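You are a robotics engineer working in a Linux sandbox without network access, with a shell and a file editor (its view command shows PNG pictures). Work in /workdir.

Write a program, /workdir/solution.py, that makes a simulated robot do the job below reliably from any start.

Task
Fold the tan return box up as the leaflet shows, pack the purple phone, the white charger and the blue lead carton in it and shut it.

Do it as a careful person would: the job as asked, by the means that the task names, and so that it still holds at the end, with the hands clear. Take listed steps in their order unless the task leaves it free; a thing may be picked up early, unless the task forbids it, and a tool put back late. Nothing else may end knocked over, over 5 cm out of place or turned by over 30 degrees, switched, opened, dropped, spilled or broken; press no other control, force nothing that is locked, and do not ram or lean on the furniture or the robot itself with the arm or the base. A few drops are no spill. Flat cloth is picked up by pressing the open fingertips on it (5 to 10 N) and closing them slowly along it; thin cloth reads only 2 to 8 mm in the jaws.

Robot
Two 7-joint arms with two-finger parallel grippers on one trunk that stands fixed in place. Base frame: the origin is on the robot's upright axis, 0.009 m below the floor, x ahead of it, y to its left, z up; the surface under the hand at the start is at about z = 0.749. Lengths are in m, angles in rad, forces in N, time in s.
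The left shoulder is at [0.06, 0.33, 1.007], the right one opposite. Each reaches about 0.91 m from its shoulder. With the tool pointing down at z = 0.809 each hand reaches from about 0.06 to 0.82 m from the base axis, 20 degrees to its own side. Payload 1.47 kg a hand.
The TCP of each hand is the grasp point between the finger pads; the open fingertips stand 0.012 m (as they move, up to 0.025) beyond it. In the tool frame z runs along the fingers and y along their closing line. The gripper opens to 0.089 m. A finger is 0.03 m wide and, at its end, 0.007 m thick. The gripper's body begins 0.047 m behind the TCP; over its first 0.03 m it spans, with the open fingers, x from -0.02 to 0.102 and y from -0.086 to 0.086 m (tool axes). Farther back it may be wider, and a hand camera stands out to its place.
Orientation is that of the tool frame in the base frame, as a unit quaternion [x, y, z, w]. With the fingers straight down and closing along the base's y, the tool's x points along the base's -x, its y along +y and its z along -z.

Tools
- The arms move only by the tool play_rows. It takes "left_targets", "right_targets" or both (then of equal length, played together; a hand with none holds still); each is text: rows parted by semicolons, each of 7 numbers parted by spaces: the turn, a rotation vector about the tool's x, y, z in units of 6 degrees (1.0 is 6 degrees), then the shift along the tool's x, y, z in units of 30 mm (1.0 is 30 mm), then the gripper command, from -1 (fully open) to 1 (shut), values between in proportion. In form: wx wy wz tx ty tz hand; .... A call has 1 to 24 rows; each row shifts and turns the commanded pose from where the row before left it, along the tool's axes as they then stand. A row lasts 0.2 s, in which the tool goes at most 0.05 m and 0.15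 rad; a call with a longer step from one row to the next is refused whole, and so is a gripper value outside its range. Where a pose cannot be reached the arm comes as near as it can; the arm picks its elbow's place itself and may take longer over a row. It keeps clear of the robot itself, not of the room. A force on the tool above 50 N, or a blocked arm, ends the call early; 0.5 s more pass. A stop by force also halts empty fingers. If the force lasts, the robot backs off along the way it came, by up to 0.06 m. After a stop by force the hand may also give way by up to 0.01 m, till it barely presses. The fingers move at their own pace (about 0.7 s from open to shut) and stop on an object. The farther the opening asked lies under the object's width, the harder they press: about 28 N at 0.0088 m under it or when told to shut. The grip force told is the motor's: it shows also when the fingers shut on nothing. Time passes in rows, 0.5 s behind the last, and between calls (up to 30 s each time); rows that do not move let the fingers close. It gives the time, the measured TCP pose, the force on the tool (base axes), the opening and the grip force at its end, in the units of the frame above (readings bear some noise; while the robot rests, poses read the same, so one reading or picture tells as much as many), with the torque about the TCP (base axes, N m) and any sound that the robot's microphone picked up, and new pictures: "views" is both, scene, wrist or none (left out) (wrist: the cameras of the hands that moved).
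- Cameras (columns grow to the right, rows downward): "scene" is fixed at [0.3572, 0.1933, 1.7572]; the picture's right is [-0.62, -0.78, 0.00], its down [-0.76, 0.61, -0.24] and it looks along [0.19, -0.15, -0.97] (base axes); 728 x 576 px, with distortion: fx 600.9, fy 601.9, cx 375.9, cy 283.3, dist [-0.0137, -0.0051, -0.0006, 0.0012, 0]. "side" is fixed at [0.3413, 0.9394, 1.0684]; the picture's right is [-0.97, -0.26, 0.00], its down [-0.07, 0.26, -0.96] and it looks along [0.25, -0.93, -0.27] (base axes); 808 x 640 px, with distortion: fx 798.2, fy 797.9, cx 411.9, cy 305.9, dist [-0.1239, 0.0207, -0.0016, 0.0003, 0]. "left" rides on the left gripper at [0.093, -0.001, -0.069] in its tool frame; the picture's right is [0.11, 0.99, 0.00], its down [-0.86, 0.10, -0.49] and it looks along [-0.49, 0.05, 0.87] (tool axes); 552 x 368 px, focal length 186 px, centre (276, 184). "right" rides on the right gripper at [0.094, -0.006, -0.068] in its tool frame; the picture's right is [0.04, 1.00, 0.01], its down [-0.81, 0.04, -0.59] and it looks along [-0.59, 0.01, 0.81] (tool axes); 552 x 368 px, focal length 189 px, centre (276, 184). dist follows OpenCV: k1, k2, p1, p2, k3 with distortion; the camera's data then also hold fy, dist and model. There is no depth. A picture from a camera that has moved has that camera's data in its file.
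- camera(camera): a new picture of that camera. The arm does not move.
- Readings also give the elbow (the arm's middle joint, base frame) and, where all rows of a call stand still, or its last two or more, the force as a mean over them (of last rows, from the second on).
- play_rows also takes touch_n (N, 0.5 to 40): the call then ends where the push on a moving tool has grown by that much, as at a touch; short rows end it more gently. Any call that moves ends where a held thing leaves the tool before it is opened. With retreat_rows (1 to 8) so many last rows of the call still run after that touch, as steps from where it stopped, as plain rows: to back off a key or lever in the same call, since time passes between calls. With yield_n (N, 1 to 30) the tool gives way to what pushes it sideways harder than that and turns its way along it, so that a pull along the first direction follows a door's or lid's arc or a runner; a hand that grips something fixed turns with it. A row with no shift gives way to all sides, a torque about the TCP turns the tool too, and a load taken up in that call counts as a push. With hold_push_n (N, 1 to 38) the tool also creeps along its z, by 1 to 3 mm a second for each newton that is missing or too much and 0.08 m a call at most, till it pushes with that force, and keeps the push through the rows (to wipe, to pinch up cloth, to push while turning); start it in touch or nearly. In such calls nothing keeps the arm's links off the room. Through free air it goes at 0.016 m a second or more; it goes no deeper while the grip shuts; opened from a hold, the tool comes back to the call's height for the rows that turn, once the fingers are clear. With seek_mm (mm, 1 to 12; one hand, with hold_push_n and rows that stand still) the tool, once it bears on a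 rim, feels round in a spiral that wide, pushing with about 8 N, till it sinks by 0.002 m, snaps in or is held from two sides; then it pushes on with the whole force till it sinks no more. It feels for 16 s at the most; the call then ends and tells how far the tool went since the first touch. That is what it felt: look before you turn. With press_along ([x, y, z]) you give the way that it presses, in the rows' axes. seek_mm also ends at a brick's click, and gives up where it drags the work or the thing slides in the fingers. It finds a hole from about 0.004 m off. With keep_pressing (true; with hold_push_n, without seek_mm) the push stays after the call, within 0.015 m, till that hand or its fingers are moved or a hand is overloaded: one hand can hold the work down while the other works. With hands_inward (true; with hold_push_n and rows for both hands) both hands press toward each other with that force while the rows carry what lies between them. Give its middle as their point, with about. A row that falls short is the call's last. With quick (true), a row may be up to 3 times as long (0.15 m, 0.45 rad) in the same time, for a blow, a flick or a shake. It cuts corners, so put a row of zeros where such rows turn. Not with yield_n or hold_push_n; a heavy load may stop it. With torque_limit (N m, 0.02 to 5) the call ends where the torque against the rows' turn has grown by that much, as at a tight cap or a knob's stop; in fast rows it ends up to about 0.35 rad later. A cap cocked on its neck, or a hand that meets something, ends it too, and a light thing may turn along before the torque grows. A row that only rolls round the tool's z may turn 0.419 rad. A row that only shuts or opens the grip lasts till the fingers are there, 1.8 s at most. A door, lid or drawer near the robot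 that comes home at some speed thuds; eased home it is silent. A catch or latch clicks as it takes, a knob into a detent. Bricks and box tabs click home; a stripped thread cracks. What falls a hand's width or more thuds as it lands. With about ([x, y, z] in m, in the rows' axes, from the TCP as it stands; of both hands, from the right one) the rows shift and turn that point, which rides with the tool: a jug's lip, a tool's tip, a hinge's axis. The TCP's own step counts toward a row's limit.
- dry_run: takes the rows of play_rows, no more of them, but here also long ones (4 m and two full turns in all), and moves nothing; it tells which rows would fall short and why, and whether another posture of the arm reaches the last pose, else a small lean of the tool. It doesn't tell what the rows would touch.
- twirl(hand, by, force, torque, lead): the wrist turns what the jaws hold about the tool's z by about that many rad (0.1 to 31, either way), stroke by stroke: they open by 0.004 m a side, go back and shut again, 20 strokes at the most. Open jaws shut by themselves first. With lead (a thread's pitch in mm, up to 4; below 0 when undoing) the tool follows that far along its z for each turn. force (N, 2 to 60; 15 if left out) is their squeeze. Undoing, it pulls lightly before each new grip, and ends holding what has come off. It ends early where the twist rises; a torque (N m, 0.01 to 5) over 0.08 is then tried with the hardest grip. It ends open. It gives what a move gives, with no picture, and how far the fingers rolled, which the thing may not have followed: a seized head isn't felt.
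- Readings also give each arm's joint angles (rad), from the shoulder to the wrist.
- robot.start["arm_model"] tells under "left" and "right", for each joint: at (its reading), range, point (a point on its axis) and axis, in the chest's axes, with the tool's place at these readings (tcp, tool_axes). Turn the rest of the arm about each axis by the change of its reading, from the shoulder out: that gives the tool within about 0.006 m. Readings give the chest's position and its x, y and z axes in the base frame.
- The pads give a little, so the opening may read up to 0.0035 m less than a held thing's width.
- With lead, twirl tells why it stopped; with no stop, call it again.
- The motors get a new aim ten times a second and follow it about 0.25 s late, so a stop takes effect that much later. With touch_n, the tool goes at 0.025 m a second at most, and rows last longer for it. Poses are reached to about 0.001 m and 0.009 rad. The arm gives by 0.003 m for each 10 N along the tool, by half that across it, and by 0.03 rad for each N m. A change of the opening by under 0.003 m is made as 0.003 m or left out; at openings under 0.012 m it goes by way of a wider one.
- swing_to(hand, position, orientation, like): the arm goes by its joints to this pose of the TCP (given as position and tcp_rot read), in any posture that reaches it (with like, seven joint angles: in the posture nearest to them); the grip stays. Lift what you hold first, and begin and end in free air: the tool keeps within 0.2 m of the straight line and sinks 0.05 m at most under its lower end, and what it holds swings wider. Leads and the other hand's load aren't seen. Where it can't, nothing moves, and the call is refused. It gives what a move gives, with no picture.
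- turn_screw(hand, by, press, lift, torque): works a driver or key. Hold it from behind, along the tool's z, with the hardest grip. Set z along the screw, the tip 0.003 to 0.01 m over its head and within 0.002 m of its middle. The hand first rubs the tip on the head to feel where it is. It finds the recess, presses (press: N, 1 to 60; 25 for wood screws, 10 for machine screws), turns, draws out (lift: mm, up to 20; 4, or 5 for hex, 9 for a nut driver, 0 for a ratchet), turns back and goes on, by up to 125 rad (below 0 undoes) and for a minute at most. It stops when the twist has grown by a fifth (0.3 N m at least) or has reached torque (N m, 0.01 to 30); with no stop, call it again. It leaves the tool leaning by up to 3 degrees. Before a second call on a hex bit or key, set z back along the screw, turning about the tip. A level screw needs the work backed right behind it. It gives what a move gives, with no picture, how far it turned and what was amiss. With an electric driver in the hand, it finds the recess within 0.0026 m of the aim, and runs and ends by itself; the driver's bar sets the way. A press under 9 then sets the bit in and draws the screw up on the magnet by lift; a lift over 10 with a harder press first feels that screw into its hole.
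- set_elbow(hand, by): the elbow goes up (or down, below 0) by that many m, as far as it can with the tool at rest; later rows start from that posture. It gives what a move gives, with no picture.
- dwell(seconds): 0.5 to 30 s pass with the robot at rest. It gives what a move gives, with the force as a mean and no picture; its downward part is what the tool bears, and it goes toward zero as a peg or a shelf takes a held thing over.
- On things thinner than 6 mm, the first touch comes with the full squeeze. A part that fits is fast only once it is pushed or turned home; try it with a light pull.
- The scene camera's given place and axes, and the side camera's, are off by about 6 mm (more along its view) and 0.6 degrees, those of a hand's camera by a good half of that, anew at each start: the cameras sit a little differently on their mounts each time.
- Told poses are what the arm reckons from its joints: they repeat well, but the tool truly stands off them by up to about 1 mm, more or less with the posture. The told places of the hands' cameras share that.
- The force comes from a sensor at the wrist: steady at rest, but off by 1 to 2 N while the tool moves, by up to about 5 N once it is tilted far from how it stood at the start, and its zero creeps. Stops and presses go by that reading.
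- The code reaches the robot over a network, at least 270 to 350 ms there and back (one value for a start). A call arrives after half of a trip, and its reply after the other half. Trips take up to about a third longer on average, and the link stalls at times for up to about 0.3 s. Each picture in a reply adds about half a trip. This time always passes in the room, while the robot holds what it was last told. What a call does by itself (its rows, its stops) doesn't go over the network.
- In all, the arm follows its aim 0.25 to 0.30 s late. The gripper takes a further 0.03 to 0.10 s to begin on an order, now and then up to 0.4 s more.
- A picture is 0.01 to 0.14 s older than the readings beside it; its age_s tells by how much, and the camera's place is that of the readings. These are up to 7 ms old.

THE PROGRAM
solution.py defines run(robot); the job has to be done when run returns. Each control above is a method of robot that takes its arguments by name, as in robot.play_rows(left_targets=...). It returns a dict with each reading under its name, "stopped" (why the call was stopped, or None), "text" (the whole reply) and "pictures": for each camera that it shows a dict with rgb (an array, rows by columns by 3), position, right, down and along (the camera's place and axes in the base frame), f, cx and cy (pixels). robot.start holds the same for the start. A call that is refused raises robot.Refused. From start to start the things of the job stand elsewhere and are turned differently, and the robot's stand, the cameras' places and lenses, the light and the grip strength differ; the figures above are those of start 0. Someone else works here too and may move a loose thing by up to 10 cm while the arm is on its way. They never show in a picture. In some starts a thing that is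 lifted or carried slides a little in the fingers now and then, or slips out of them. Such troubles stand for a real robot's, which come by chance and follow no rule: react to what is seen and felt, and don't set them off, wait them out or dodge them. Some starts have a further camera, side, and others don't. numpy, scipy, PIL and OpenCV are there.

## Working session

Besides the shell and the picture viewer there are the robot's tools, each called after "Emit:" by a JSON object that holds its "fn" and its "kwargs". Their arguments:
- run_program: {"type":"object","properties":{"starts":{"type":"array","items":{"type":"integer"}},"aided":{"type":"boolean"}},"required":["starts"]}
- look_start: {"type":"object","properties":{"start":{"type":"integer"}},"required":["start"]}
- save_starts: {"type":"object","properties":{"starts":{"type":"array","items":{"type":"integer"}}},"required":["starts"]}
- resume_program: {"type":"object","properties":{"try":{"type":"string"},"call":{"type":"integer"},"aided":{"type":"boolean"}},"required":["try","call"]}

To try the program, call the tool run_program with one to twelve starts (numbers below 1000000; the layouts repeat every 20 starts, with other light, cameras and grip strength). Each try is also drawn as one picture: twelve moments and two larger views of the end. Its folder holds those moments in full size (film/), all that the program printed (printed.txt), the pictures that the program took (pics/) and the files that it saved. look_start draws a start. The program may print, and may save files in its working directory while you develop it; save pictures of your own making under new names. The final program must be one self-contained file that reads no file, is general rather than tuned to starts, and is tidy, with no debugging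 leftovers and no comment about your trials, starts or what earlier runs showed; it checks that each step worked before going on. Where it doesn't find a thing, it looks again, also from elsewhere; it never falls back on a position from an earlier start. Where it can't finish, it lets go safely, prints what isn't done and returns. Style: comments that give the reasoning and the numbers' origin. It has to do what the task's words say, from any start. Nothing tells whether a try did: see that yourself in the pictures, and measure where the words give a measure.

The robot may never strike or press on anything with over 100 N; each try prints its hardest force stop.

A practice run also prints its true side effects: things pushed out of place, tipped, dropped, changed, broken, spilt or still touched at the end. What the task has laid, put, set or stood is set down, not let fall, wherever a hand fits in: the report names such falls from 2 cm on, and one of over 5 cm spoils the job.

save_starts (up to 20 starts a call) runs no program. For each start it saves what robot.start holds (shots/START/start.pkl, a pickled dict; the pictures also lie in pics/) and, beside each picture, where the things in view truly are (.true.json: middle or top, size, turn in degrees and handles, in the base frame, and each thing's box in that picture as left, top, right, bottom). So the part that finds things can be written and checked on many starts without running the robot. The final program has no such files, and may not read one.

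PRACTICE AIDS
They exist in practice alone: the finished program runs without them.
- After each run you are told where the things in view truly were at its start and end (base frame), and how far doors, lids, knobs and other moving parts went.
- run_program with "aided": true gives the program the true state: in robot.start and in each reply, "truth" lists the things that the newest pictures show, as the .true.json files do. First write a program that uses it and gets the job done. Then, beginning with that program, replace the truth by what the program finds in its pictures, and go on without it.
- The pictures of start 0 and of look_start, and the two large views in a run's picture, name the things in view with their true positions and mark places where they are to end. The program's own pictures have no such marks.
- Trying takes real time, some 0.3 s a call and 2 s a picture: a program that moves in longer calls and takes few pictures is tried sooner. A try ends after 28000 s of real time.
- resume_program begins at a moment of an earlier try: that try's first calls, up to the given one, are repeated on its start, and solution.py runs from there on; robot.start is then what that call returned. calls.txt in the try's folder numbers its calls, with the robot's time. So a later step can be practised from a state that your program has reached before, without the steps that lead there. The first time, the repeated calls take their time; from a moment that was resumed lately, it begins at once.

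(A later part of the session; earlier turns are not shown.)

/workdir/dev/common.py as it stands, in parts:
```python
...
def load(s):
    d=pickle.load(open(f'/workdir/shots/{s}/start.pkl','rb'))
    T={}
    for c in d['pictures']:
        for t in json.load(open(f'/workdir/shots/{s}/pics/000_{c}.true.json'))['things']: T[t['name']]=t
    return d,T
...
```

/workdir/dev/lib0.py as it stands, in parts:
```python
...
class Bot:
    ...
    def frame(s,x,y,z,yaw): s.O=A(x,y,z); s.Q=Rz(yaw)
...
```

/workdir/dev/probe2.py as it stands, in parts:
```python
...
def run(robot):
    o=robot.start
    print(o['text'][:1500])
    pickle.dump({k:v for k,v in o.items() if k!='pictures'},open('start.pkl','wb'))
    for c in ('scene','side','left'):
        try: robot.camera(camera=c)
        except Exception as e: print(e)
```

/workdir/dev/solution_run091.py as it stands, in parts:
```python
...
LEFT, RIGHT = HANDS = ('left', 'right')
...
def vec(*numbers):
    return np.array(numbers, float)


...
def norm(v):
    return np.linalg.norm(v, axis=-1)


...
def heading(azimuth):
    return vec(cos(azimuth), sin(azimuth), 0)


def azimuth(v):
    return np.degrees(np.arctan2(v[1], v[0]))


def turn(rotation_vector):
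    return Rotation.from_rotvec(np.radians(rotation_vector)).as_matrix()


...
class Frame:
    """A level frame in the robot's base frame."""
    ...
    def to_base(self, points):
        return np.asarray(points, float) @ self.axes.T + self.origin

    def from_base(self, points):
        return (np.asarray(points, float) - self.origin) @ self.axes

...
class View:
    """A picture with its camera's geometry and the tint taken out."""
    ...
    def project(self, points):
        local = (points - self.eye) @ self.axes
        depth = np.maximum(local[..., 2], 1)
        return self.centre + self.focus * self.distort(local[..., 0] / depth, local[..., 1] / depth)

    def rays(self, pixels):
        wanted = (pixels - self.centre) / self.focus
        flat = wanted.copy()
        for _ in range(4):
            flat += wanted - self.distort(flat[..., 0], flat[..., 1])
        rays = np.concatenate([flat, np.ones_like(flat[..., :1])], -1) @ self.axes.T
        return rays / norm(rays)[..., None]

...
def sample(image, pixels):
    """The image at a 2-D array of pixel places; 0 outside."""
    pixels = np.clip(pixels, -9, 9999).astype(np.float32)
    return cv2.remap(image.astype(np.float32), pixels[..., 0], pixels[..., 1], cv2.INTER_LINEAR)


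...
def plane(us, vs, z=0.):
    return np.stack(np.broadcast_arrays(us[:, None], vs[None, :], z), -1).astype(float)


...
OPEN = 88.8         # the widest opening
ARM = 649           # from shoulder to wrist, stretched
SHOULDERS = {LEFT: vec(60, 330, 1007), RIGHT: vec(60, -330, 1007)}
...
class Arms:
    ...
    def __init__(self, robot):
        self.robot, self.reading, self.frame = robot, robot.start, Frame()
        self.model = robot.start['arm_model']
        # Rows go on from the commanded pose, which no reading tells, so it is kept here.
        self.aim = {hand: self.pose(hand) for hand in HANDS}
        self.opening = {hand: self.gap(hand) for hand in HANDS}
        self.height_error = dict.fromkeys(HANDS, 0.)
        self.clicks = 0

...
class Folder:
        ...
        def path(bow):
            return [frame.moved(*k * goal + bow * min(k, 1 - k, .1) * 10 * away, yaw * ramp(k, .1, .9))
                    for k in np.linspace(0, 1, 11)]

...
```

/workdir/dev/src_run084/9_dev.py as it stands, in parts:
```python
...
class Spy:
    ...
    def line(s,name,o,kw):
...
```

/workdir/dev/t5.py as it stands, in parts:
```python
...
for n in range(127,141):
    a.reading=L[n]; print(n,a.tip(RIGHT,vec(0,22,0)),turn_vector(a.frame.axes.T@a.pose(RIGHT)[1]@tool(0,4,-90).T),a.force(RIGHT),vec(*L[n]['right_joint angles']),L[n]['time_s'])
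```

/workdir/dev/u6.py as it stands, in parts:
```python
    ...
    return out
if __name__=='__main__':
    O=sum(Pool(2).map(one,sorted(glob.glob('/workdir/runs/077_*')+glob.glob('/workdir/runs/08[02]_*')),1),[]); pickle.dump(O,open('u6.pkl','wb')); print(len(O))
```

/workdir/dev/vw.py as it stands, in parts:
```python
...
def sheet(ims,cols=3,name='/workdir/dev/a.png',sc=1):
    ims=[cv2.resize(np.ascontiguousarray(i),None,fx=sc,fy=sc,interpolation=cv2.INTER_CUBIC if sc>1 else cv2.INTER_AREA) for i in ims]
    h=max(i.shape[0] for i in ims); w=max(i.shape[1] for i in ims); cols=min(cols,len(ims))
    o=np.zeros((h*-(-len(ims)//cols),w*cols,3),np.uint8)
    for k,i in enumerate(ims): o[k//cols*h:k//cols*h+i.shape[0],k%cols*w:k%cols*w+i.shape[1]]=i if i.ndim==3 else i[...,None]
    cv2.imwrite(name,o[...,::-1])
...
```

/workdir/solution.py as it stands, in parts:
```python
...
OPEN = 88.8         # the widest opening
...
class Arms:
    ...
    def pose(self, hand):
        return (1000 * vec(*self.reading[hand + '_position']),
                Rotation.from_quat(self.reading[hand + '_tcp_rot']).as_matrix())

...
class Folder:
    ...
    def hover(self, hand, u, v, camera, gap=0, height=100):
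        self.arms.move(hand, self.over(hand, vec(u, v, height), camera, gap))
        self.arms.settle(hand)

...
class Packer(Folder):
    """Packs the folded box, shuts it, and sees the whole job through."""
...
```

```bash
cd /workdir && cat src/2_vision.py
```

```text
# ---------------------------------------------------------------- seeing the box

def ramp(x, zero, one):
    return np.clip((x - zero) / (one - zero), 0, 1)


def colour_cast(rgb):
    """The camera's tint: table, walls and robot are grey and fill most of a picture."""
    pixels = cv2.blur(rgb, (5, 5))[::3, ::3].reshape(-1, 3).astype(float)
    pixels = pixels[(pixels.min(1) > 45) & (pixels.max(1) < 248)]
    tints = np.log(pixels[:, [0, 2]] / pixels[:, [1]])
    tints = tints[tints[:, 0] - tints[:, 1] < np.percentile(tints[:, 0] - tints[:, 1], 20) + .2]
    mode = tints[np.argmin(norm(tints - np.median(tints, 0)))]
    for radius in (.15, .1, .06, .06):
        mode = tints[norm(tints - mode) < radius].mean(0)
    return np.exp([mode[0], 0, mode[1]]).astype(np.float32)


class View:
    """A picture with its camera's geometry and the tint taken out."""

    def __init__(self, picture, cast, mount=np.zeros(6), blockers=()):
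        self.rgb, self.blockers = picture['rgb'].astype(np.float32) / cast, list(blockers)
        self.focus = vec(picture['f'], picture.get('fy', picture['f']))
        self.centre = vec(picture['cx'], picture['cy'])
        self.dist = vec(*picture.get('dist', np.zeros(5)))
        self.told_eye = 1000 * vec(*picture['position'])
        self.told_axes = np.array([picture[k] for k in ('right', 'down', 'along')], float).T
        self.remount(mount)
        red, green, blue = cv2.split(cv2.GaussianBlur(self.rgb, (0, 0), .7) + 4)
        self.grey = (red + green + blue) / 3
        self.warm, self.yellow = np.log(red / green), np.log(green / blue)
        # Against grey, the card's (warm, yellow) is about (0.15, 0.24), the board's
        # (0.7, 0.08); the floor is brown too, but far darker.
        along, across = .53 * self.warm + .85 * self.yellow, .85 * self.warm - .53 * self.yellow
        self.white = np.percentile(self.grey, 80)
        self.lit = ramp(self.grey / self.white, .22, .32)
        self.tan = ramp(along, .06, .24) * ramp(abs(across) - .15 * along, .14, .06) * self.lit
        self.red = ramp(self.warm, .3, .5) * ramp(abs(self.yellow - .08), .4, .25) * ramp(across, .15, .3)

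    def remount(self, mount):
        """Correct the told camera by a shift and a turn in its own axes."""
        self.eye = self.told_eye + self.told_axes @ mount[:3]
        self.axes = self.told_axes @ turn(mount[3:])

    def distort(self, x, y):
        k1, k2, p1, p2, k3 = self.dist
        r = np.minimum(x * x + y * y, 2)
        gain = 1 + r * (k1 + r * (k2 + r * k3))
        return np.stack([x * gain + 2 * p1 * x * y + p2 * (r + 2 * x * x),
                         y * gain + 2 * p2 * x * y + p1 * (r + 2 * y * y)], -1)

    def project(self, points):
        local = (points - self.eye) @ self.axes
        depth = np.maximum(local[..., 2], 1)
        return self.centre + self.focus * self.distort(local[..., 0] / depth, local[..., 1] / depth)

    def rays(self, pixels):
        wanted = (pixels - self.centre) / self.focus
        flat = wanted.copy()
        for _ in range(4):
            flat += wanted - self.distort(flat[..., 0], flat[..., 1])
        rays = np.concatenate([flat, np.ones_like(flat[..., :1])], -1) @ self.axes.T
        return rays / norm(rays)[..., None]

    def shows(self, pixels, margin=0):
        return ((pixels >= margin) & (pixels <= vec(*self.grey.shape[::-1]) - 1 - margin)).all(-1)

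    def rim(self, contour):
        """A contour's pixels and its outward normals in the picture."""
        pixels = self.project(contour[:, 0])
        normals = (self.project(contour[:, 0] + contour[:, 1]) - pixels)[:, ::-1] * (1, -1)
        side = np.sign(((self.project(contour[:, 0] + contour[:, 2]) - pixels) * normals).sum(1))
        return pixels, normals * (side / np.maximum(norm(normals), 1e-9))[:, None]


def sample(image, pixels):
    """The image at a 2-D array of pixel places; 0 outside."""
    pixels = np.clip(pixels, -9, 9999).astype(np.float32)
    return cv2.remap(image.astype(np.float32), pixels[..., 0], pixels[..., 1], cv2.INTER_LINEAR)


def across(image, pixels, normals, steps):
    """Profiles of the image along the normals."""
    return sample(image, pixels[:, None] + steps[..., None] * normals[:, None])


def plane(us, vs, z=0.):
    return np.stack(np.broadcast_arrays(us[:, None], vs[None, :], z), -1).astype(float)


def sharpen(view, pixels, normals):
    """Move edge points to the middle of the colour step that lies within 2 pixels."""
    steps = np.arange(-2.25, 2.3, .5)
    for _ in range(2):
        weight = (np.diff(across(view.rgb, pixels, normals, steps), axis=1) ** 2).sum(2) + 1e-6
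        pixels = pixels + normals * (weight @ (steps[1:] - .25) / weight.sum(1))[:, None]
    return pixels


def covered(view, prisms, rays):
    return np.any([np.isfinite(prism.depth(view.eye, rays)) for prism in prisms], 0)


class Match:
    """Points of the box's outline, paired with the card's edge as sought `reach` mm round them."""

    def __init__(self, view, frame, angles, reach):
        prisms = box_prisms(frame, angles)
        contours = [prism.contour(view.eye, 4) for prism in prisms.values()]
        contour, panel = np.concatenate(contours), np.repeat(range(len(PANELS)), [len(c) for c in contours])
        pixels, normals = view.rim(contour)
        probes = view.rays(pixels[:, None] + vec(1, 4)[:, None] * normals[:, None])
        # Where the black fingers or the other hand cover the card, no edge is expected.
        expected = (view.shows(pixels, 6) & ~covered(view, [*prisms.values(), *view.blockers], probes).any(1)
                    & (across(view.lit, pixels, normals, vec(-3)[None])[:, 0] > .5))
        span = np.clip(reach * view.focus[0] / abs((contour[:, :1] - view.eye) @ view.axes[:, 2]), 2.5, 30)
        steps = np.arange(-33., 34)
        drop = cv2.filter2D(across(view.tan, pixels, normals, steps), -1, vec(1, 1, 1, 0, -1, -1, -1)[None] / 3)
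        drop *= (abs(steps) <= span) * (1 - .25 * abs(steps) / span)
        edge = sharpen(view, pixels + steps[drop.argmax(1), None] * normals, normals)
        found = expected & (drop.max(1) > .4) & view.shows(edge, 5)
        self.view, self.expected, self.panel = view, expected.sum(), panel[found]
        self.edge, self.normals = edge[found], normals[found]
        axes, shifts = self.placings(place_panels(frame, angles))
        self.flat = np.einsum('nij,ni->nj', axes, contour[found, 0] - shifts)

    def placings(self, placed):
        return [np.array(part)[self.panel] for part in zip(*placed.values())]

    def misfit(self, placed):
        """In pixels, with the panels placed so."""
        axes, shifts = self.placings(placed)
        points = np.einsum('nij,nj->ni', axes, self.flat) + shifts
        return ((self.view.project(points) - self.edge) * self.normals).sum(1)


def fit_box(views, frame, angles, loose=(), reach=12, free_z=False):
    """Fit the box's place and its bent creases to its outline; None where the outline
    doesn't bear them out.  Creases not in `loose` are known to about a degree."""
    stiffness = np.r_[[.02] * 4, [.12 if name in loose else .7 for name in angles]]
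    state = np.zeros(len(stiffness))

    def box(state):
        return frame.moved(*state[:4] * (1, 1, free_z, 1)), dict(zip(angles, state[4:] + list(angles.values())))

    def errors(state, matches):
        placed = place_panels(*box(state))
        return np.concatenate([match.misfit(placed) for match in matches] + [stiffness * state])

    for span in (reach, reach / 2, 3, 3):
        matches = [Match(view, *box(state), span) for view in views]
        state = least_squares(errors, state, loss='cauchy', f_scale=max(.7, span / 4), max_nfev=12, args=(matches,)).x
    rest = errors(state, matches)
    good = abs(rest) < (3 if free_z else 1.5)
    # Edges that all run one way would agree with a box that has slid along them.
    slopes = np.array([errors(state + step, matches) - rest for step in np.eye(len(state))[[0, 1, 3]]])[:, good]
    doubt = np.sqrt(np.diag(np.linalg.inv(slopes @ slopes.T + 1e-6 * np.eye(3))))
    if good.sum() < max(30, .45 * sum(match.expected for match in matches)) or doubt.max() > .8:
        return None
    return box(state)


def likeliest(views, frame, choices):
    """Of several sets of angles, the one whose shape covers most card and least else.
    Where the views can't tell them apart, the first wins."""
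    scores = 6 * np.eye(len(choices))[0]
    for view in views:
        pixels = plane(*[np.arange(0, count, 3) for count in view.grey.shape[::-1]])[..., :2]
        rays, covers = view.rays(pixels), {}
        # In a picture's lower half, black may be a finger in front of card; above, it is the floor.
        floor = sample(ramp(view.grey / view.white, .22, .16), pixels) * (pixels[..., 1] < view.centre[1])
        evidence = (sample(view.tan - view.lit / 2, pixels) - floor / 2) * ~covered(view, view.blockers, rays)
        for k, angles in enumerate(choices):
            prisms = {prism.low.tobytes(): prism for prism in box_prisms(frame, angles).values()}
            covers.update({key: covered(view, [prisms[key]], rays) for key in prisms.keys() - covers.keys()})
            scores[k] += evidence[np.any([covers[key] for key in prisms], 0)].sum()
    return choices[scores.argmax()]


def search_box(views, frame, angles, reach):
    """Seek the box within `reach` of the frame, turned any way, by its tan shape."""
    cell, half = 5, 340
    steps = np.arange(-half, half + 1, cell)
    wide = np.arange(-half - reach, half + reach + 1, cell)
    prisms, pairs = box_prisms(frame, angles).values(), []
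    for view in views:
        shape = covered(view, prisms, frame.to_base(plane(steps, steps)) - view.eye).astype(np.float32)
        pixels = view.project(frame.to_base(plane(wide, wide)))
        pairs.append((sample(view.tan - .3 * view.lit, pixels), 2 * shape - cv2.dilate(shape, np.ones((13, 13)))))
    best = -np.inf, frame
    for yaw in range(-180, 180, 3):
        spin = cv2.getRotationMatrix2D((half / cell, half / cell), yaw, 1)
        score = sum(cv2.matchTemplate(seen, cv2.warpAffine(shape, spin, shape.shape), cv2.TM_CCORR)
                    for seen, shape in pairs)
        if score.max() > best[0]:
            u, v = cell * vec(*np.unravel_index(score.argmax(), score.shape)) - reach
            best = score.max(), frame.moved(u, v, 0, yaw)
    return best[1]


def calibrate(views, frame):
    """Find how both hand cameras truly sit, from views of the flat blank.

    The told mounts are off by about 4 mm and 0.35 degrees, more than the folds
    allow.  The blank's size and the table's felt height fix a camera's height
    and tilt, views from far apart its turn, and views with the hand turned
    round its shift.
    """
    spread = np.tile(vec(4, 4, 4, .35, .35, .35), 2)
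    state = np.zeros(15)

    def apply(state):
        for hand, mount in zip(HANDS, state[3:].reshape(2, 6)):
            for view in views[hand]:
                view.remount(mount)
        return frame.moved(*state[:2], 0, state[2])

    def errors(state, matches):
        placed = place_panels(apply(state), {})
        return np.concatenate([match.misfit(placed) for match in matches] + [state[3:] / spread])

    for span in (14, 7, 3, 3):
        matches = [Match(view, apply(state), {}, span) for view in views[LEFT] + views[RIGHT]]
        state = least_squares(errors, state, loss='soft_l1', f_scale=span / 8, args=(matches,)).x
    if (abs(errors(state, matches)) < 1.2).sum() < .5 * sum(match.expected for match in matches):
        raise Trouble("the hand cameras' views of the blank don't agree")
    return dict(zip(HANDS, state[3:].reshape(2, 6))), apply(state)


def find_table_edge(views, box):
    """A frame on the table's near edge, x into the table: the line before the
    box along which the dark floor meets the light top."""
    xs, ys = np.arange(-400., 0, 3), np.arange(-250., 300, 10)
    best = 0, None
    for yaw in np.arange(-30, 30.1, .5):
        frame = Frame(*box.origin, yaw)
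        rises = []
        for view in views:
            pixels = view.project(frame.to_base(plane(xs, ys)))
            light, shown = np.log(sample(view.grey, pixels) + 1), view.shows(pixels, 1)
            rises.append(np.clip(light[4:] - light[:-4], 0, 1) * (shown[4:] & shown[:-4]))
        score = (np.max(rises, 0) + .2 * np.mean(rises, 0)).mean(1)
        if score.max() > best[0]:
            best = score.max(), frame.moved(xs[score.argmax() + 2])
    return best[1] if best[0] > .35 else None


def find_board(views, box):
    """The corners of the red board: the largest red patch near the box's front."""
    steps = np.arange(-500., 500, 4)
    points = box.to_base((0, -250, 0)) + plane(steps, steps, BOARD_HEIGHT)
    red = np.max([sample(view.red, view.project(points)) for view in views], 0) > .5
    red = cv2.morphologyEx(red.astype(np.uint8), cv2.MORPH_OPEN, np.ones((3, 3)))
    count, labels, stats, _ = cv2.connectedComponentsWithStats(cv2.dilate(red, np.ones((7, 7))))
    if count < 2:
        return None
    patch = points[(labels == 1 + stats[1:, 4].argmax()) & (red > 0)]
    outline = cv2.minAreaRect(patch[:, :2].astype(np.float32))
    # The board measures about 170 by 240; much less is only a part of it.
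    if min(outline[1]) < 130 or max(outline[1]) < 195:
        return None
    return np.c_[cv2.boxPoints(outline), np.full(4, patch[0, 2])]
```

```bash
cd /workdir && python3 - <<'E'
from PIL import Image
a=Image.open('runs/095_start322/pics/363_scene.png'); b=Image.open('runs/095_start322/pics/364_side.png')
print(a.size,b.size)
o=Image.new('RGB',(a.width+b.width,max(a.height,b.height))); o.paste(a,(0,0)); o.paste(b,(a.width,0)); o.save('dev/a.png')
E
cat dev/vw.py; python3 -c "
import pickle
l=pickle.load(open('/workdir/dev/lay.pkl','rb')); print(type(l), list(l.items())[:2] if isinstance(l,dict) else l[:2])" | cut -c1-900; cat t
```

```text
(728, 576) (808, 640)
import pickle,glob,cv2,numpy as np
def views(run):
    d=sorted(glob.glob('/workdir/runs/*/'))[-1] if run=='-' else glob.glob('/workdir/runs/%03d_start%s/'%(int(str(run).split('.')[0]),(str(run).split('.')+['*'])[1]))[0]
    f=open(d+'views.pkl','rb'); out=[]
    while True:
        try: r=pickle.load(f)
        except EOFError: return out
        r['pic']['rgb']=cv2.imdecode(r['pic']['rgb'],1); out.append(r)
def sheet(ims,cols=3,name='/workdir/dev/a.png',sc=1):
    ims=[cv2.resize(np.ascontiguousarray(i),None,fx=sc,fy=sc,interpolation=cv2.INTER_CUBIC if sc>1 else cv2.INTER_AREA) for i in ims]
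    h=max(i.shape[0] for i in ims); w=max(i.shape[1] for i in ims); cols=min(cols,len(ims))
    o=np.zeros((h*-(-len(ims)//cols),w*cols,3),np.uint8)
    for k,i in enumerate(ims): o[k//cols*h:k//cols*h+i.shape[0],k%cols*w:k%cols*w+i.shape[1]]=i if i.ndim==3 else i[...,None]
    cv2.imwrite(name,o[...,::-1])
def lib():
    g={}; exec(''.join(open(f).read() for f in sorted(glob.glob('/workdir/src/[1-8]_*.py'))),g); return g
<class 'dict'> [(0, (array([555.39152769, 163.69326959, 752.32233428]), np.float64(1.9900956236548695), array([364.04266945, 138.50171449, 752.32233428]), np.float64(7.5), array([[ 412.72647095,  -81.30779266,  758.32233428],
       [ 460.80667114, -254.39663696,  758.32233428],
       [ 723.01879883, -181.55993652,  758.32233428],
       [ 674.93859863,   -8.47109985,  758.32233428]]))), (1, (array([639.892749  ,  59.71820405, 738.57325518]), np.float64(-8.92581345627512), array([436.01576045,  81.14653902, 738.57325518]), np.float64(-6.0), array([[ 436.6635437 , -317.78640747,  744.57325518],
       [ 685.92962646, -452.00656128,  744.57325518],
       [ 783.15893555, -271.43777466,  744.57325518],
       [ 533.8928833 , -137.21762085,  744.57325518]])))]
#!/usr/bin/env python3
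"t run from to : trace lines (compact), only moving hand unless -a"
import sys,glob,re
a=sys.argv; d=sorted(glob.glob('/workdir/runs/*/'))[-1] if a[1]=='-' else glob.glob('/workdir/runs/%03d_start%s/'%(int(a[1].split('.')[0]),(a[1].split('.')+['*'])[1]))[0]; n=0; on=False
for l in open(d+'trace.txt'):
    m=re.match(r'\[(\d+)\]',l); n=int(m[1]) if m else n
    if a[2].isdigit(): on=int(a[2])<=n<=int(a[3])
    elif l.startswith('====='): on=bool(re.search(a[2],l))
    if on:
        l=re.sub(r'<\S+','',l.rstrip()); l=re.sub(r' \d+s ',' ',l,count=1)
        if '-a' not in a and 'wait' not in l: l=re.sub(r' [lr]:\S+ \S+ \S+','',l)
        print(l[:210])
```

View /workdir/dev/a.png

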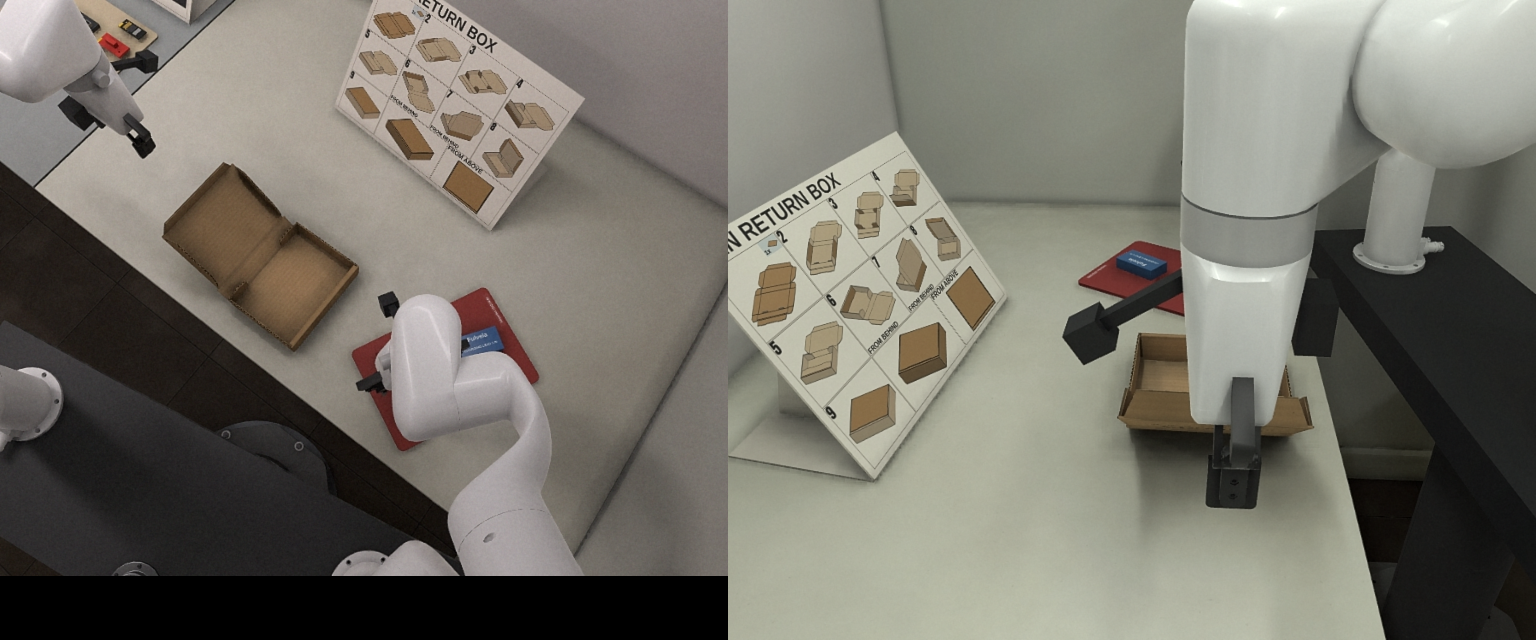

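```bash
cd /workdir && cat > dev/w1.py <<'E'
import sys,json,pickle,glob,cv2,numpy as np
sys.path.insert(0,'dev'); from vw import *
g=lib(); globals().update(g); np.set_printoptions(precision=1,suppress=True,linewidth=200)
p=json.load(open('runs/095_start322/pics/363_scene.json')); p['rgb']=cv2.imread('runs/095_start322/pics/363_scene.png')[...,::-1].copy()
v=View(p,np.ones(3,np.float32))
r=v.rays(vec((727,284),(577,560),(35,187),(236,0),(440,500))); P=v.eye+r*((735-v.eye[2])/r[:,2])[:,None]; print(P)
d=(P[0]-P[1])/norm(P[0]-P[1]); n=np.cross(Z,d); print('wall yaw',azimuth(d),'shoulder',(SHOULDERS[RIGHT]-P[0])@n,'elbow',(vec(58,-454,1277)-P[0])@n,'table len',(P[2]-P[0])@n)
s=pickle.load(open('runs/095_start322/start.pkl','rb')); print(s.keys())
M=pickle.load(open('shots/2/start.pkl','rb'))['arm_model']['right']
def joints(q,model=M):
    spin,shift,J=np.eye(3),np.zeros(3),[]
    for axis,point,angle in zip(model['axis'],model['point'],np.subtract(q,model['at'])):
        axis,point=spin@axis,spin@point+shift; st=turn(np.degrees(angle)*axis); spin,shift=st@spin,st@(shift-point)+point; J.append((axis,1000*point+1007*Z))
    return J
for a,q in joints(s['right_joint angles']): print(q,np.round(a,2).tolist(),'%.0f'%((q-P[0])@n))
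L=pickle.load(open('dev/lay.pkl','rb')); ims=[]
for k in range(20):
    st=pickle.load(open(f'shots/{k}/start.pkl','rb')); v=View(st['pictures']['scene'],np.ones(3,np.float32))
    e=Frame(*L[k][2],L[k][3]); sh=e.from_base(SHOULDERS[RIGHT])
    pts=e.to_base(plane(np.arange(650,-50,-4.),sh[1]+np.arange(300,-700,-4.))); px=v.project(pts)
    im=np.clip(sample(v.rgb,px)*1.3,0,255).astype(np.uint8)
    for d in range(0,700,100): im[:8,(300+d)//4]=(255,255,0)
    cv2.putText(im,f'{k} y{L[k][3]:.0f}',(5,165),0,.5,(0,255,255),1); ims.append(im)
sheet(ims,5)
E
python3 dev/w1.py
```

```text
[[ 821.9 -715.4  735. ]
 [ 247.4 -612.4  735. ]
 [ 413.6  591.1  735. ]
 [1012.   473.3  735. ]
 [ 235.2 -376.2  735. ]]
wall yaw -10.160615782563854 shoulder 244.90888652432776 elbow 122.5007496804441 table len 1213.8896175679386
dict_keys(['stopped', 'text', 'time_s', 'left_position', 'left_tcp_rot', 'left_wrist_force', 'left_wrist_torque', 'left_finger_gap', 'left_gripper_force', 'left_joint angles', 'left_elbow', 'right_position', 'right_tcp_rot', 'right_wrist_force', 'right_wrist_torque', 'right_finger_gap', 'right_gripper_force', 'right_joint angles', 'right_elbow', "right joints allow a turn about the tool's z of", 'the right forearm leant on something, up to 74 N', 'chest position', 'chest axes', 'hardest press of base, trunk or arm so far', 'stops so far', 'stopped in row 23 (right hand)', 'arm_model'])
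[  60. -330. 1007.] [0.0, 0.0, 1.0] 245
[  60. -330. 1007.] [0.93, -0.36, 0.0] 245
[   8.5 -464.8 1262. ] [-0.18, -0.46, 0.87] 103
[  57.6 -454.6 1277.4] [-0.31, 0.87, 0.4] 122
[ 322.6 -288.1 1118. ] [0.61, 0.5, -0.62] 332
[ 322.6 -288.1 1118. ] [-0.64, 0.77, -0.01] 332
[ 380.4 -241.3 1019.7] [-0.01, -0.02, -1.0] 389
```

View /workdir/dev/a.png

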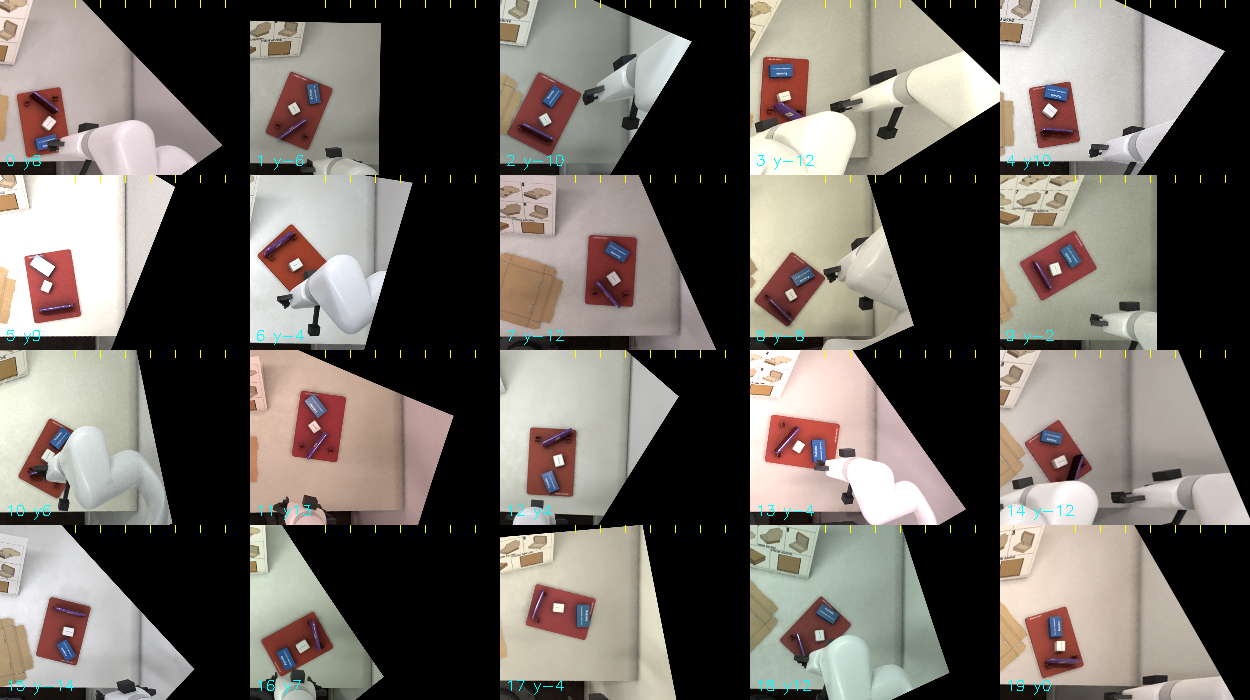

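```bash
cd /workdir && cat > dev/w2.py <<'E'
import sys,json,pickle,glob,cv2,numpy as np,re
sys.path.insert(0,'dev'); from vw import *
g=lib(); globals().update(g); np.set_printoptions(precision=2,suppress=True,linewidth=200)
M=pickle.load(open('shots/2/start.pkl','rb'))['arm_model']['right']
def joints(q,model=M):
    spin,shift,J=np.eye(3),np.zeros(3),[]
    for axis,point,angle in zip(model['axis'],model['point'],np.subtract(q,model['at'])):
        axis,point=spin@axis,spin@point+shift; st=turn(np.degrees(angle)*axis); spin,shift=st@spin,st@(shift-point)+point; J.append((axis,1000*point+1007*Z))
    return J
L=pickle.load(open('dev/lay.pkl','rb'))
WALL=[232,220,245,190,228,204,208,420,280,276,244,316,220,240,216,260,228,260,316,256]
def load(d):
    f=open(d+'log.pkl','rb'); o=[]
    while True:
        try: o.append(pickle.load(f))
        except EOFError: return o
def reach(q,n):
    J=joints(q); a,e=J[3]
    return -((e-SHOULDERS[RIGHT])@n), -((e-95*a-SHOULDERS[RIGHT])@n)+46
if __name__=='__main__':
  ims=[]
  for d in sorted(x for r in sys.argv[1:] for x in glob.glob(f'runs/{int(r):03d}_start*/')):
    k=int(re.search(r'start(\d+)',d)[1])%20; n=heading(L[k][3]+90); log=load(d)
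    R=np.array([(c,*reach(o['right_joint angles'],n),o['right_joint angles'][0],o['right_joint angles'][1]) for c,o in log]); i=R[:,2].argmax()
    tr=open(d+'trace.txt').read(); w=re.search(r'\[%d\] \d+s (\S+)'%R[i,0],tr)
    print(d[5:-1],'wall',WALL[k],'min clear %.0f'%(WALL[k]-R[i,2]),'elbow out %.0f'%R[i,1],'call',int(R[i,0]),w and w[1],np.array(log[i][1]['right_joint angles'][:4]))
    im=np.full((200,430,3),255,np.uint8); Y0=130
    cv2.line(im,(0,Y0),(430,Y0),(200,200,200)); cv2.line(im,(0,int(Y0-WALL[k]/2.5)),(430,int(Y0-WALL[k]/2.5)),(255,0,0))
    for col,c in ((1,(0,150,0)),(2,(0,0,255))): cv2.polylines(im,[np.c_[R[:,0],Y0-R[:,col]/2.5].astype(np.int32)],False,c)
    cv2.putText(im,d[5:-1],(5,15),0,.45,(0,0,0),1); ims.append(im)
  sheet(ims[:18],3)
E
python3 dev/w2.py 80 82 83 85 77 76
```

```text
076_start10 wall 244 min clear 39 elbow out 74 call 5 survey<att [ 1.15 -0.37 -0.66  2.14]
076_start14 wall 216 min clear 93 elbow out -12 call 12 hover<survey<att [-0.27  0.24  0.4   1.67]
076_start26 wall 208 min clear 19 elbow out 57 call 1 survey<att [ 0.58 -0.43 -0.24  2.25]
076_start31 wall 316 min clear 126 elbow out 61 call 152 lock_front<fold_front<att [-0.32  0.56  0.9   2.19]
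076_start39 wall 256 min clear 21 elbow out 112 call 1 survey<att [ 1.13 -0.52 -0.65  2.18]
076_start8 wall 280 min clear 136 elbow out 17 call 43 calibrate<att [ 0.56 -0.23 -0.16  2.31]
077_start13 wall 240 min clear 41 elbow out 66 call 1 survey<att [ 0.91 -0.33 -0.67  2.13]
077_start16 wall 228 min clear 110 elbow out -17 call 1 survey<att [ 0.37 -0.01  0.09  1.87]
077_start17 wall 260 min clear 113 elbow out 26 call 151 lock_front<fold_front<att [-0.41  0.61  0.93  2.23]
077_start20 wall 232 min clear 41 elbow out 60 call 1 survey<att [ 1.14 -0.32 -0.62  2.  ]
077_start24 wall 228 min clear 32 elbow out 64 call 1 survey<att [ 1.15 -0.33 -0.64  2.1 ]
077_start26 wall 208 min clear 19 elbow out 57 call 1 survey<att [ 0.58 -0.43 -0.24  2.25]
077_start39 wall 256 min clear 21 elbow out 112 call 1 survey<att [ 1.13 -0.52 -0.65  2.18]
080_start16 wall 228 min clear 82 elbow out 6 call 296 hover<find<find [0.01 0.36 0.23 1.85]
080_start20 wall 232 min clear 41 elbow out 60 call 1 survey<att [ 1.14 -0.32 -0.62  2.  ]
080_start26 wall 208 min clear 19 elbow out 57 call 1 survey<att [ 0.58 -0.43 -0.24  2.25]
080_start29 wall 276 min clear 18 elbow out 138 call 1 survey<att [ 1.1  -0.63 -0.64  2.24]
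080_start39 wall 256 min clear 21 elbow out 112 call 1 survey<att [ 1.13 -0.52 -0.65  2.18]
082_start145 wall 204 min clear 1 elbow out 71 call 1 survey<att [ 1.15 -0.36 -0.63  2.05]
082_start148 wall 280 min clear 109 elbow out 49 call 295 hover<find<find [ 0.56 -0.42 -0.06  2.76]
082_start150 wall 244 min clear 61 elbow out 51 call 1 survey<att [ 1.16 -0.28 -0.66  2.16]
082_start151 wall 316 min clear 116 elbow out 70 call 1 survey<att [ 1.01 -0.44 -0.36  2.09]
082_start152 wall 220 min clear 49 elbow out 40 call 1 survey<att [ 1.17 -0.24 -0.66  2.14]
082_start153 wall 240 min clear 40 elbow out 65 call 1 survey<att [ 0.87 -0.34 -0.64  2.16]
082_start154 wall 216 min clear 93 elbow out -12 call 12 hover<survey<att [-0.27  0.24  0.41  1.67]
082_start155 wall 260 min clear 113 elbow out 6 call 354 pick<pack<att [-0.3   0.76  0.15  1.42]
082_start157 wall 260 min clear 6 elbow out 132 call 1 survey<att [ 0.93 -0.64 -0.53  2.21]
082_start158 wall 316 min clear 108 elbow out 74 call 1 survey<att [ 1.15 -0.38 -0.64  2.07]
083_start154 wall 216 min clear 80 elbow out -5 call 301 pick<pack<att [ 0.01  0.04 -0.16  2.24]
083_start155 wall 260 min clear 120 elbow out -1 call 306 pick<pack<att [-0.26  0.68  0.1   1.38]
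083_start156 wall 228 min clear 78 elbow out 23 call 5 survey<att [ 0.79 -0.27 -0.13  2.06]
083_start159 wall 256 min clear 117 elbow out -1 call 309 pick<pack<att [-0.05  0.44  0.2   1.92]
083_start264 wall 228 min clear -0 elbow out 97 call 1 survey<att [ 1.14 -0.47 -0.67  2.23]
083_start267 wall 420 min clear 262 elbow out 20 call 280 hover<find<find [-0.3   0.25 -0.16  2.  ]
085_start304 wall 228 min clear 22 elbow out 74 call 1 survey<att [ 1.15 -0.37 -0.64  2.08]
085_start307 wall 420 min clear 256 elbow out 26 call 277 hover<find<find [-0.38  0.26 -0.09  1.99]
085_start308 wall 280 min clear 96 elbow out 63 call 298 hover<find<find [ 0.68 -0.43 -0.2   2.76]
```

View /workdir/dev/a.png

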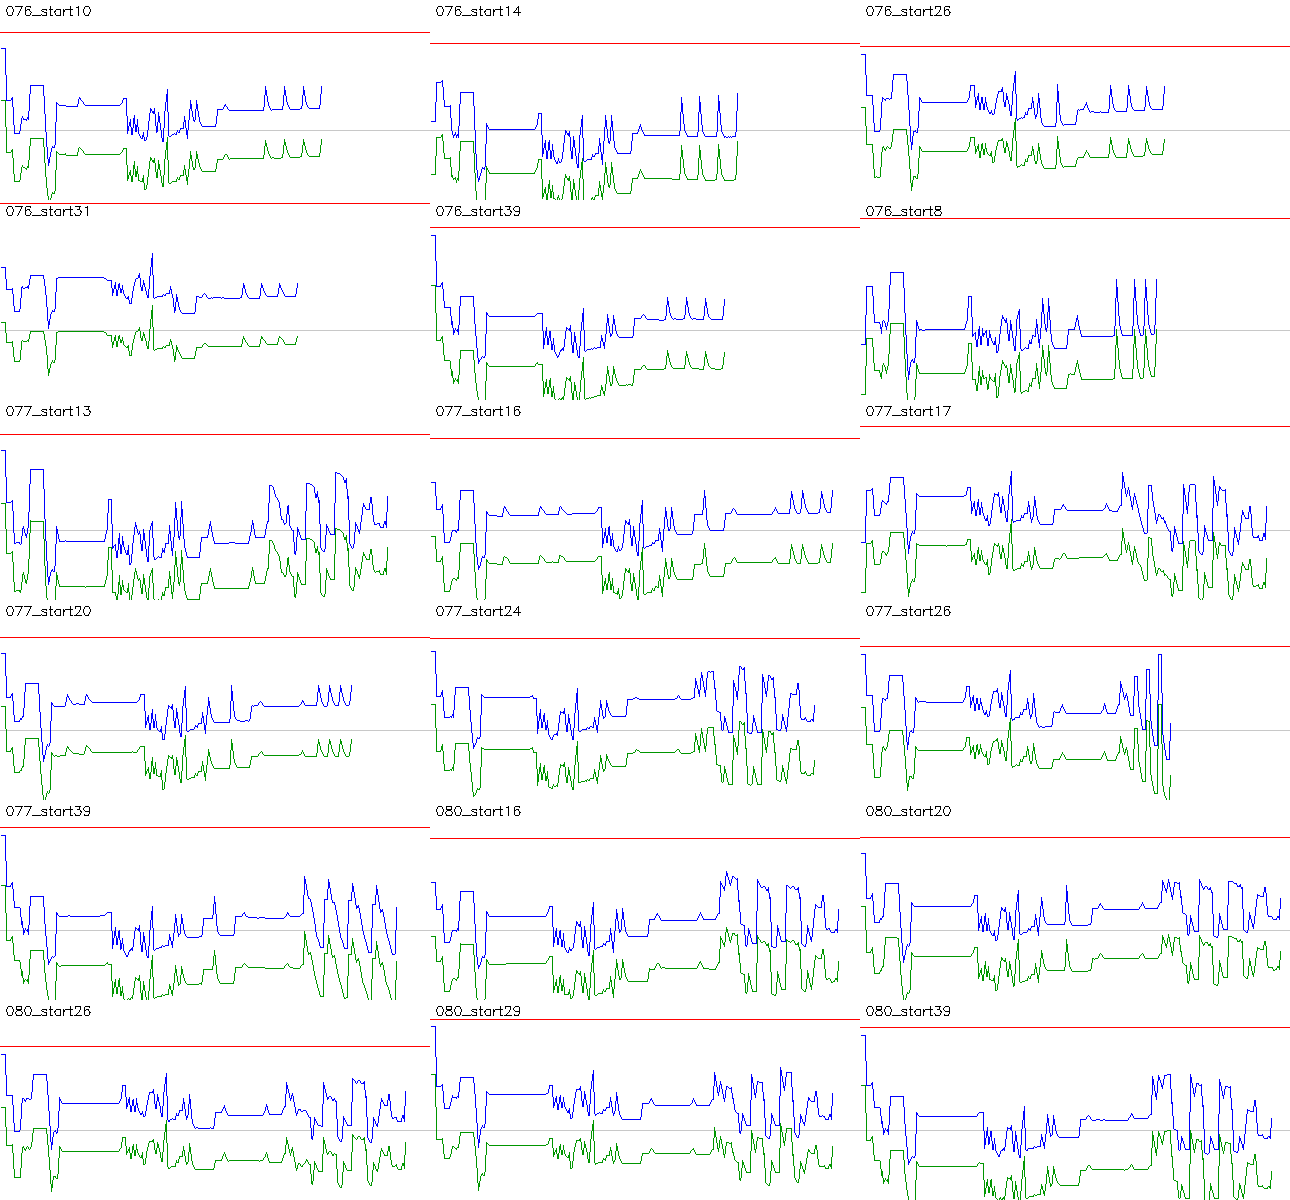

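```bash
cd /workdir
cat > dev/x1.py <<'E'

np.set_printoptions(precision=2,suppress=True,linewidth=200)
def run(robot):
    robot.start.setdefault('pictures',{})
    j=Packer(robot); a=j.arms; a.frame=Frame(456,14,734.5,-11)
    def show(w): print(w,np.array(a.reading['right_joint angles']),a.reading['right_elbow'],a.pose(RIGHT)[0])
    show('start')
    spot=a.frame.from_base((446,-293,740))
    for c in (80,-10,-100):
        j.hover(RIGHT,*spot[:2],c,OPEN,125); show(c)
E
./mk final; cat dev/x1.py >> solution.py
cat > dev/w3.py <<'E'
import sys; sys.path.insert(0,'dev')
from w2 import *
ims=[]; H=sys.argv[1]
for d in sorted(x for r in sys.argv[2:] for x in glob.glob(f'runs/{int(r):03d}_start*/')):
    log=load(d); R=np.array([(c,*o[H+'_joint angles']) for c,o in log])
    im=np.full((160,430,3),255,np.uint8); Y0=80
    for q in (-1,0,1): cv2.line(im,(0,Y0+40*q),(430,Y0+40*q),(200,200,200))
    for col,c in ((1,(0,150,0)),(2,(0,0,255)),(3,(255,0,0))): cv2.polylines(im,[np.c_[R[:,0],Y0-R[:,col]*40].astype(np.int32)],False,c)
    cv2.putText(im,d[5:-1],(25,15),0,.45,(0,0,0),1); ims.append(im)
sheet(ims[:18],3)
E
python3 dev/w3.py right 80 82 85
```

```text
(no output)
```

View /workdir/dev/a.png

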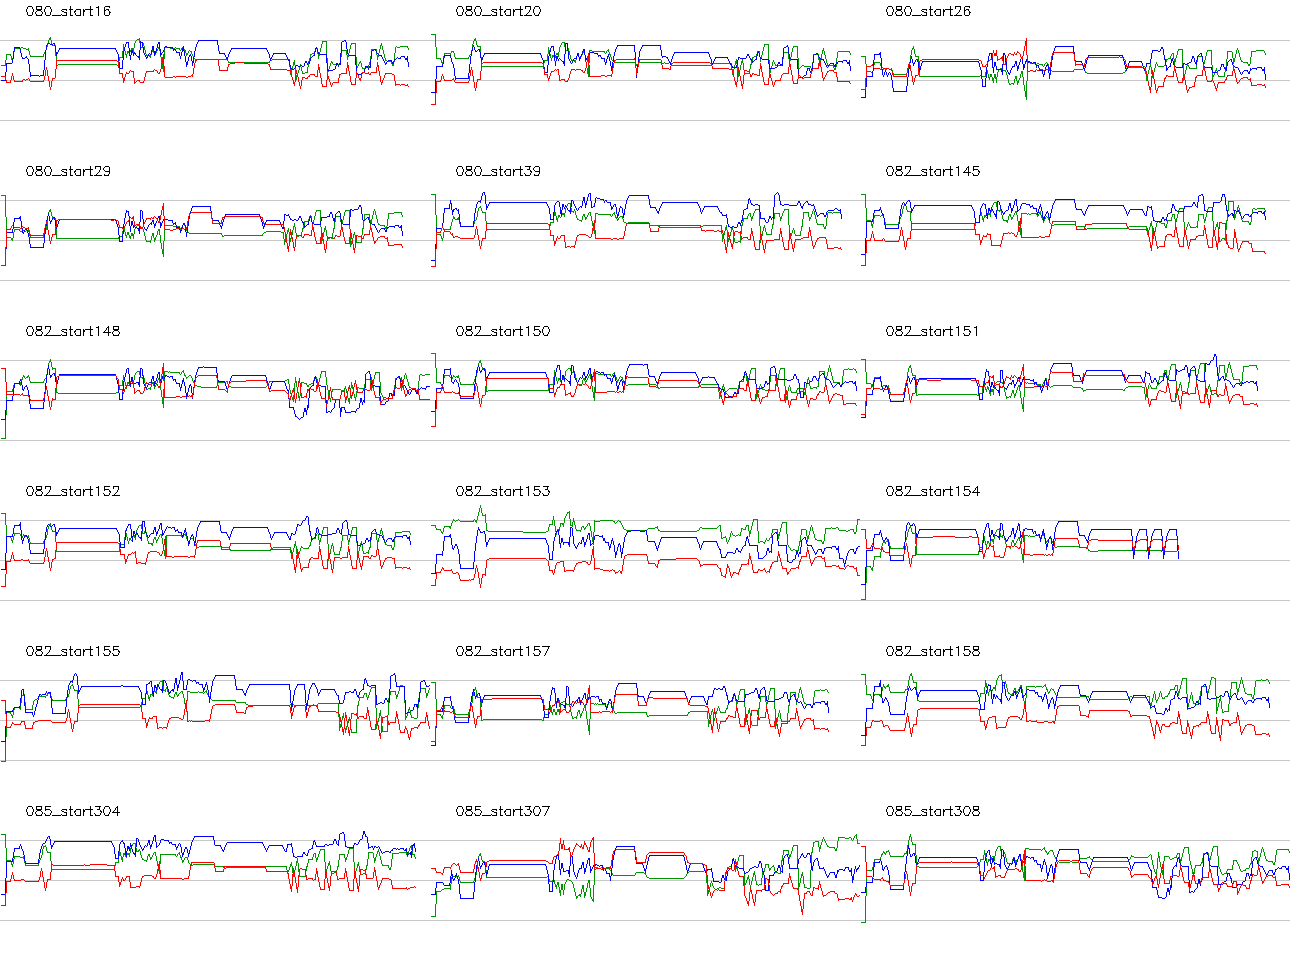

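Emit:
{"fn": "resume_program", "kwargs": {"try": "094_start322", "call": 306}}

```text
start 322: the program ran to its end; ended at 698 s after 3 calls; force stops 1, the hardest at 50 N; side effects: none; picture: runs/096_start322/film.png
truly, at the start (base frame, m): tan return box middle [0.55, -0.043, 0.736], turned -33.0 degrees; purple phone middle [0.373, -0.238, 0.772], turned -38.0 degrees; tan return box inside top [0.551, -0.042, 0.737], turned -33.0 degrees; white charger middle [0.419, -0.286, 0.752], turned -161.0 degrees; blue lead carton middle [0.504, -0.332, 0.75], turned -46.0 degrees; red job board middle [0.446, -0.293, 0.749], turned 53.0 degrees; tan return box left side middle [0.455, 0.018, 0.736], turned to 0.0 degrees (shut 90.0, open 0.0); tan return box left front ear middle [0.404, -0.061, 0.736], turned to 0.0 degrees (shut 90.0, open 0.0); tan return box left back ear middle [0.506, 0.096, 0.736], turned to 0.0 degrees (shut 90.0, open 0.0); tan return box front wall middle [0.499, -0.122, 0.736], turned to -0.0 degrees (shut 90.0, open 0.0); tan return box wall top middle [0.487, -0.14, 0.736], turned to 0.0 degrees (shut 90.0, open 0.0); tan return box back wall middle [0.601, 0.035, 0.736], turned to -0.0 degrees (shut 90.0, open 0.0); tan return box inner wall middle [0.475, -0.159, 0.736], turned to 0.0 degrees (shut 90.0, open 0.0); tan return box left lid wing middle [0.564, 0.167, 0.736], turned to 0.0 degrees (shut 90.0, open 0.0); tan return box right front ear middle [0.593, -0.184, 0.736], turned to 0.0 degrees (shut 90.0, open 0.0); tan return box lid middle [0.649, 0.109, 0.736], turned to 0.0 degrees (shut 90.0, open 0.0)
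truly, at the end (base frame, m): tan return box middle [0.456, 0.014, 0.736], turned -11.0 degrees; purple phone middle [0.373, -0.238, 0.772], turned -38.0 degrees; tan return box inside top [0.456, 0.016, 0.737], turned -11.0 degrees; white charger middle [0.419, -0.286, 0.752], turned -161.0 degrees; blue lead carton middle [0.504, -0.332, 0.75], turned -46.0 degrees; red job board middle [0.446, -0.293, 0.749], turned 53.0 degrees; tan return box lid flap middle [0.494, 0.212, 0.871], turned to 54.2 degrees (shut 90.0, open 0.0); tan return box lid middle [0.485, 0.164, 0.809], turned to 0.5 degrees (shut 90.0, open 0.0); tan return box left lid wing middle [0.398, 0.173, 0.821], turned to 98.3 degrees (shut 90.0, open 0.0); tan return box right lid wing middle [0.569, 0.14, 0.821], turned to 98.3 degrees (shut 90.0, open 0.0); tan return box wall top middle [0.443, -0.056, 0.774], turned to 86.4 degrees (shut 90.0, open 0.0); tan return box right front ear middle [0.512, -0.069, 0.755], turned to 89.5 degrees (shut 90.0, open 0.0); tan return box front wall middle [0.442, -0.059, 0.755], turned to 89.2 degrees (shut 90.0, open 0.0); tan return box inner wall middle [0.443, -0.052, 0.756], turned to 92.5 degrees (shut 90.0, open 0.0); tan return box left front ear middle [0.373, -0.042, 0.755], turned to 89.5 degrees (shut 90.0, open 0.0); tan return box back wall middle [0.473, 0.101, 0.749], turned to 42.5 degrees (shut 90.0, open 0.0)
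truly, parts that move: tan return box left side turns from 90 (shut) to 0 (open) degrees: 0 at the start, 0 to 159 on the way, 88.9 at the end; tan return box left front ear turns from 90 (shut) to 0 (open) degrees: 0 at the start, -73.6 to 150.9 on the way, 89.5 at the end; tan return box left back ear turns from 90 (shut) to 0 (open) degrees: 0 at the start, -73.5 to 150 on the way, 85.7 at the end; tan return box front wall turns from 90 (shut) to 0 (open) degrees: -0 at the start, -0 to 90.7 on the way, 89.2 at the end; tan return box wall top turns from 90 (shut) to 0 (open) degrees: 0 at the start, 0 to 98.2 on the way, 86.4 at the end; tan return box back wall turns from 90 (shut) to 0 (open) degrees: -0 at the start, -0.1 to 90 on the way, 42.5 at the end; tan return box inner wall turns from 90 (shut) to 0 (open) degrees: 0 at the start, 0 to 108.3 on the way, 92.5 at the end; tan return box left lid wing turns from 90 (shut) to 0 (open) degrees: 0 at the start, 0 to 168.1 on the way, 98.3 at the end
start [-1.56 -0.32  2.18  2.26  0.99  0.62  0.07] [0.102, -0.2089, 1.2758] [452.1  -5.  843.5]
80 [-1.82  0.38  1.94  2.46 -0.47  0.87 -0.75] [0.0852, -0.43, 1.286] [ 445.2 -292.1  873.1]
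-10 [-2.1   0.23  2.21  2.48 -0.25  0.81  0.67] [0.078, -0.3822, 1.2998] [ 445.6 -292.3  873.1]
-100 [-2.3   0.18  2.4   2.48 -0.17  0.81  2.18] [0.076, -0.364, 1.3021] [ 445.4 -292.4  873. ]
```

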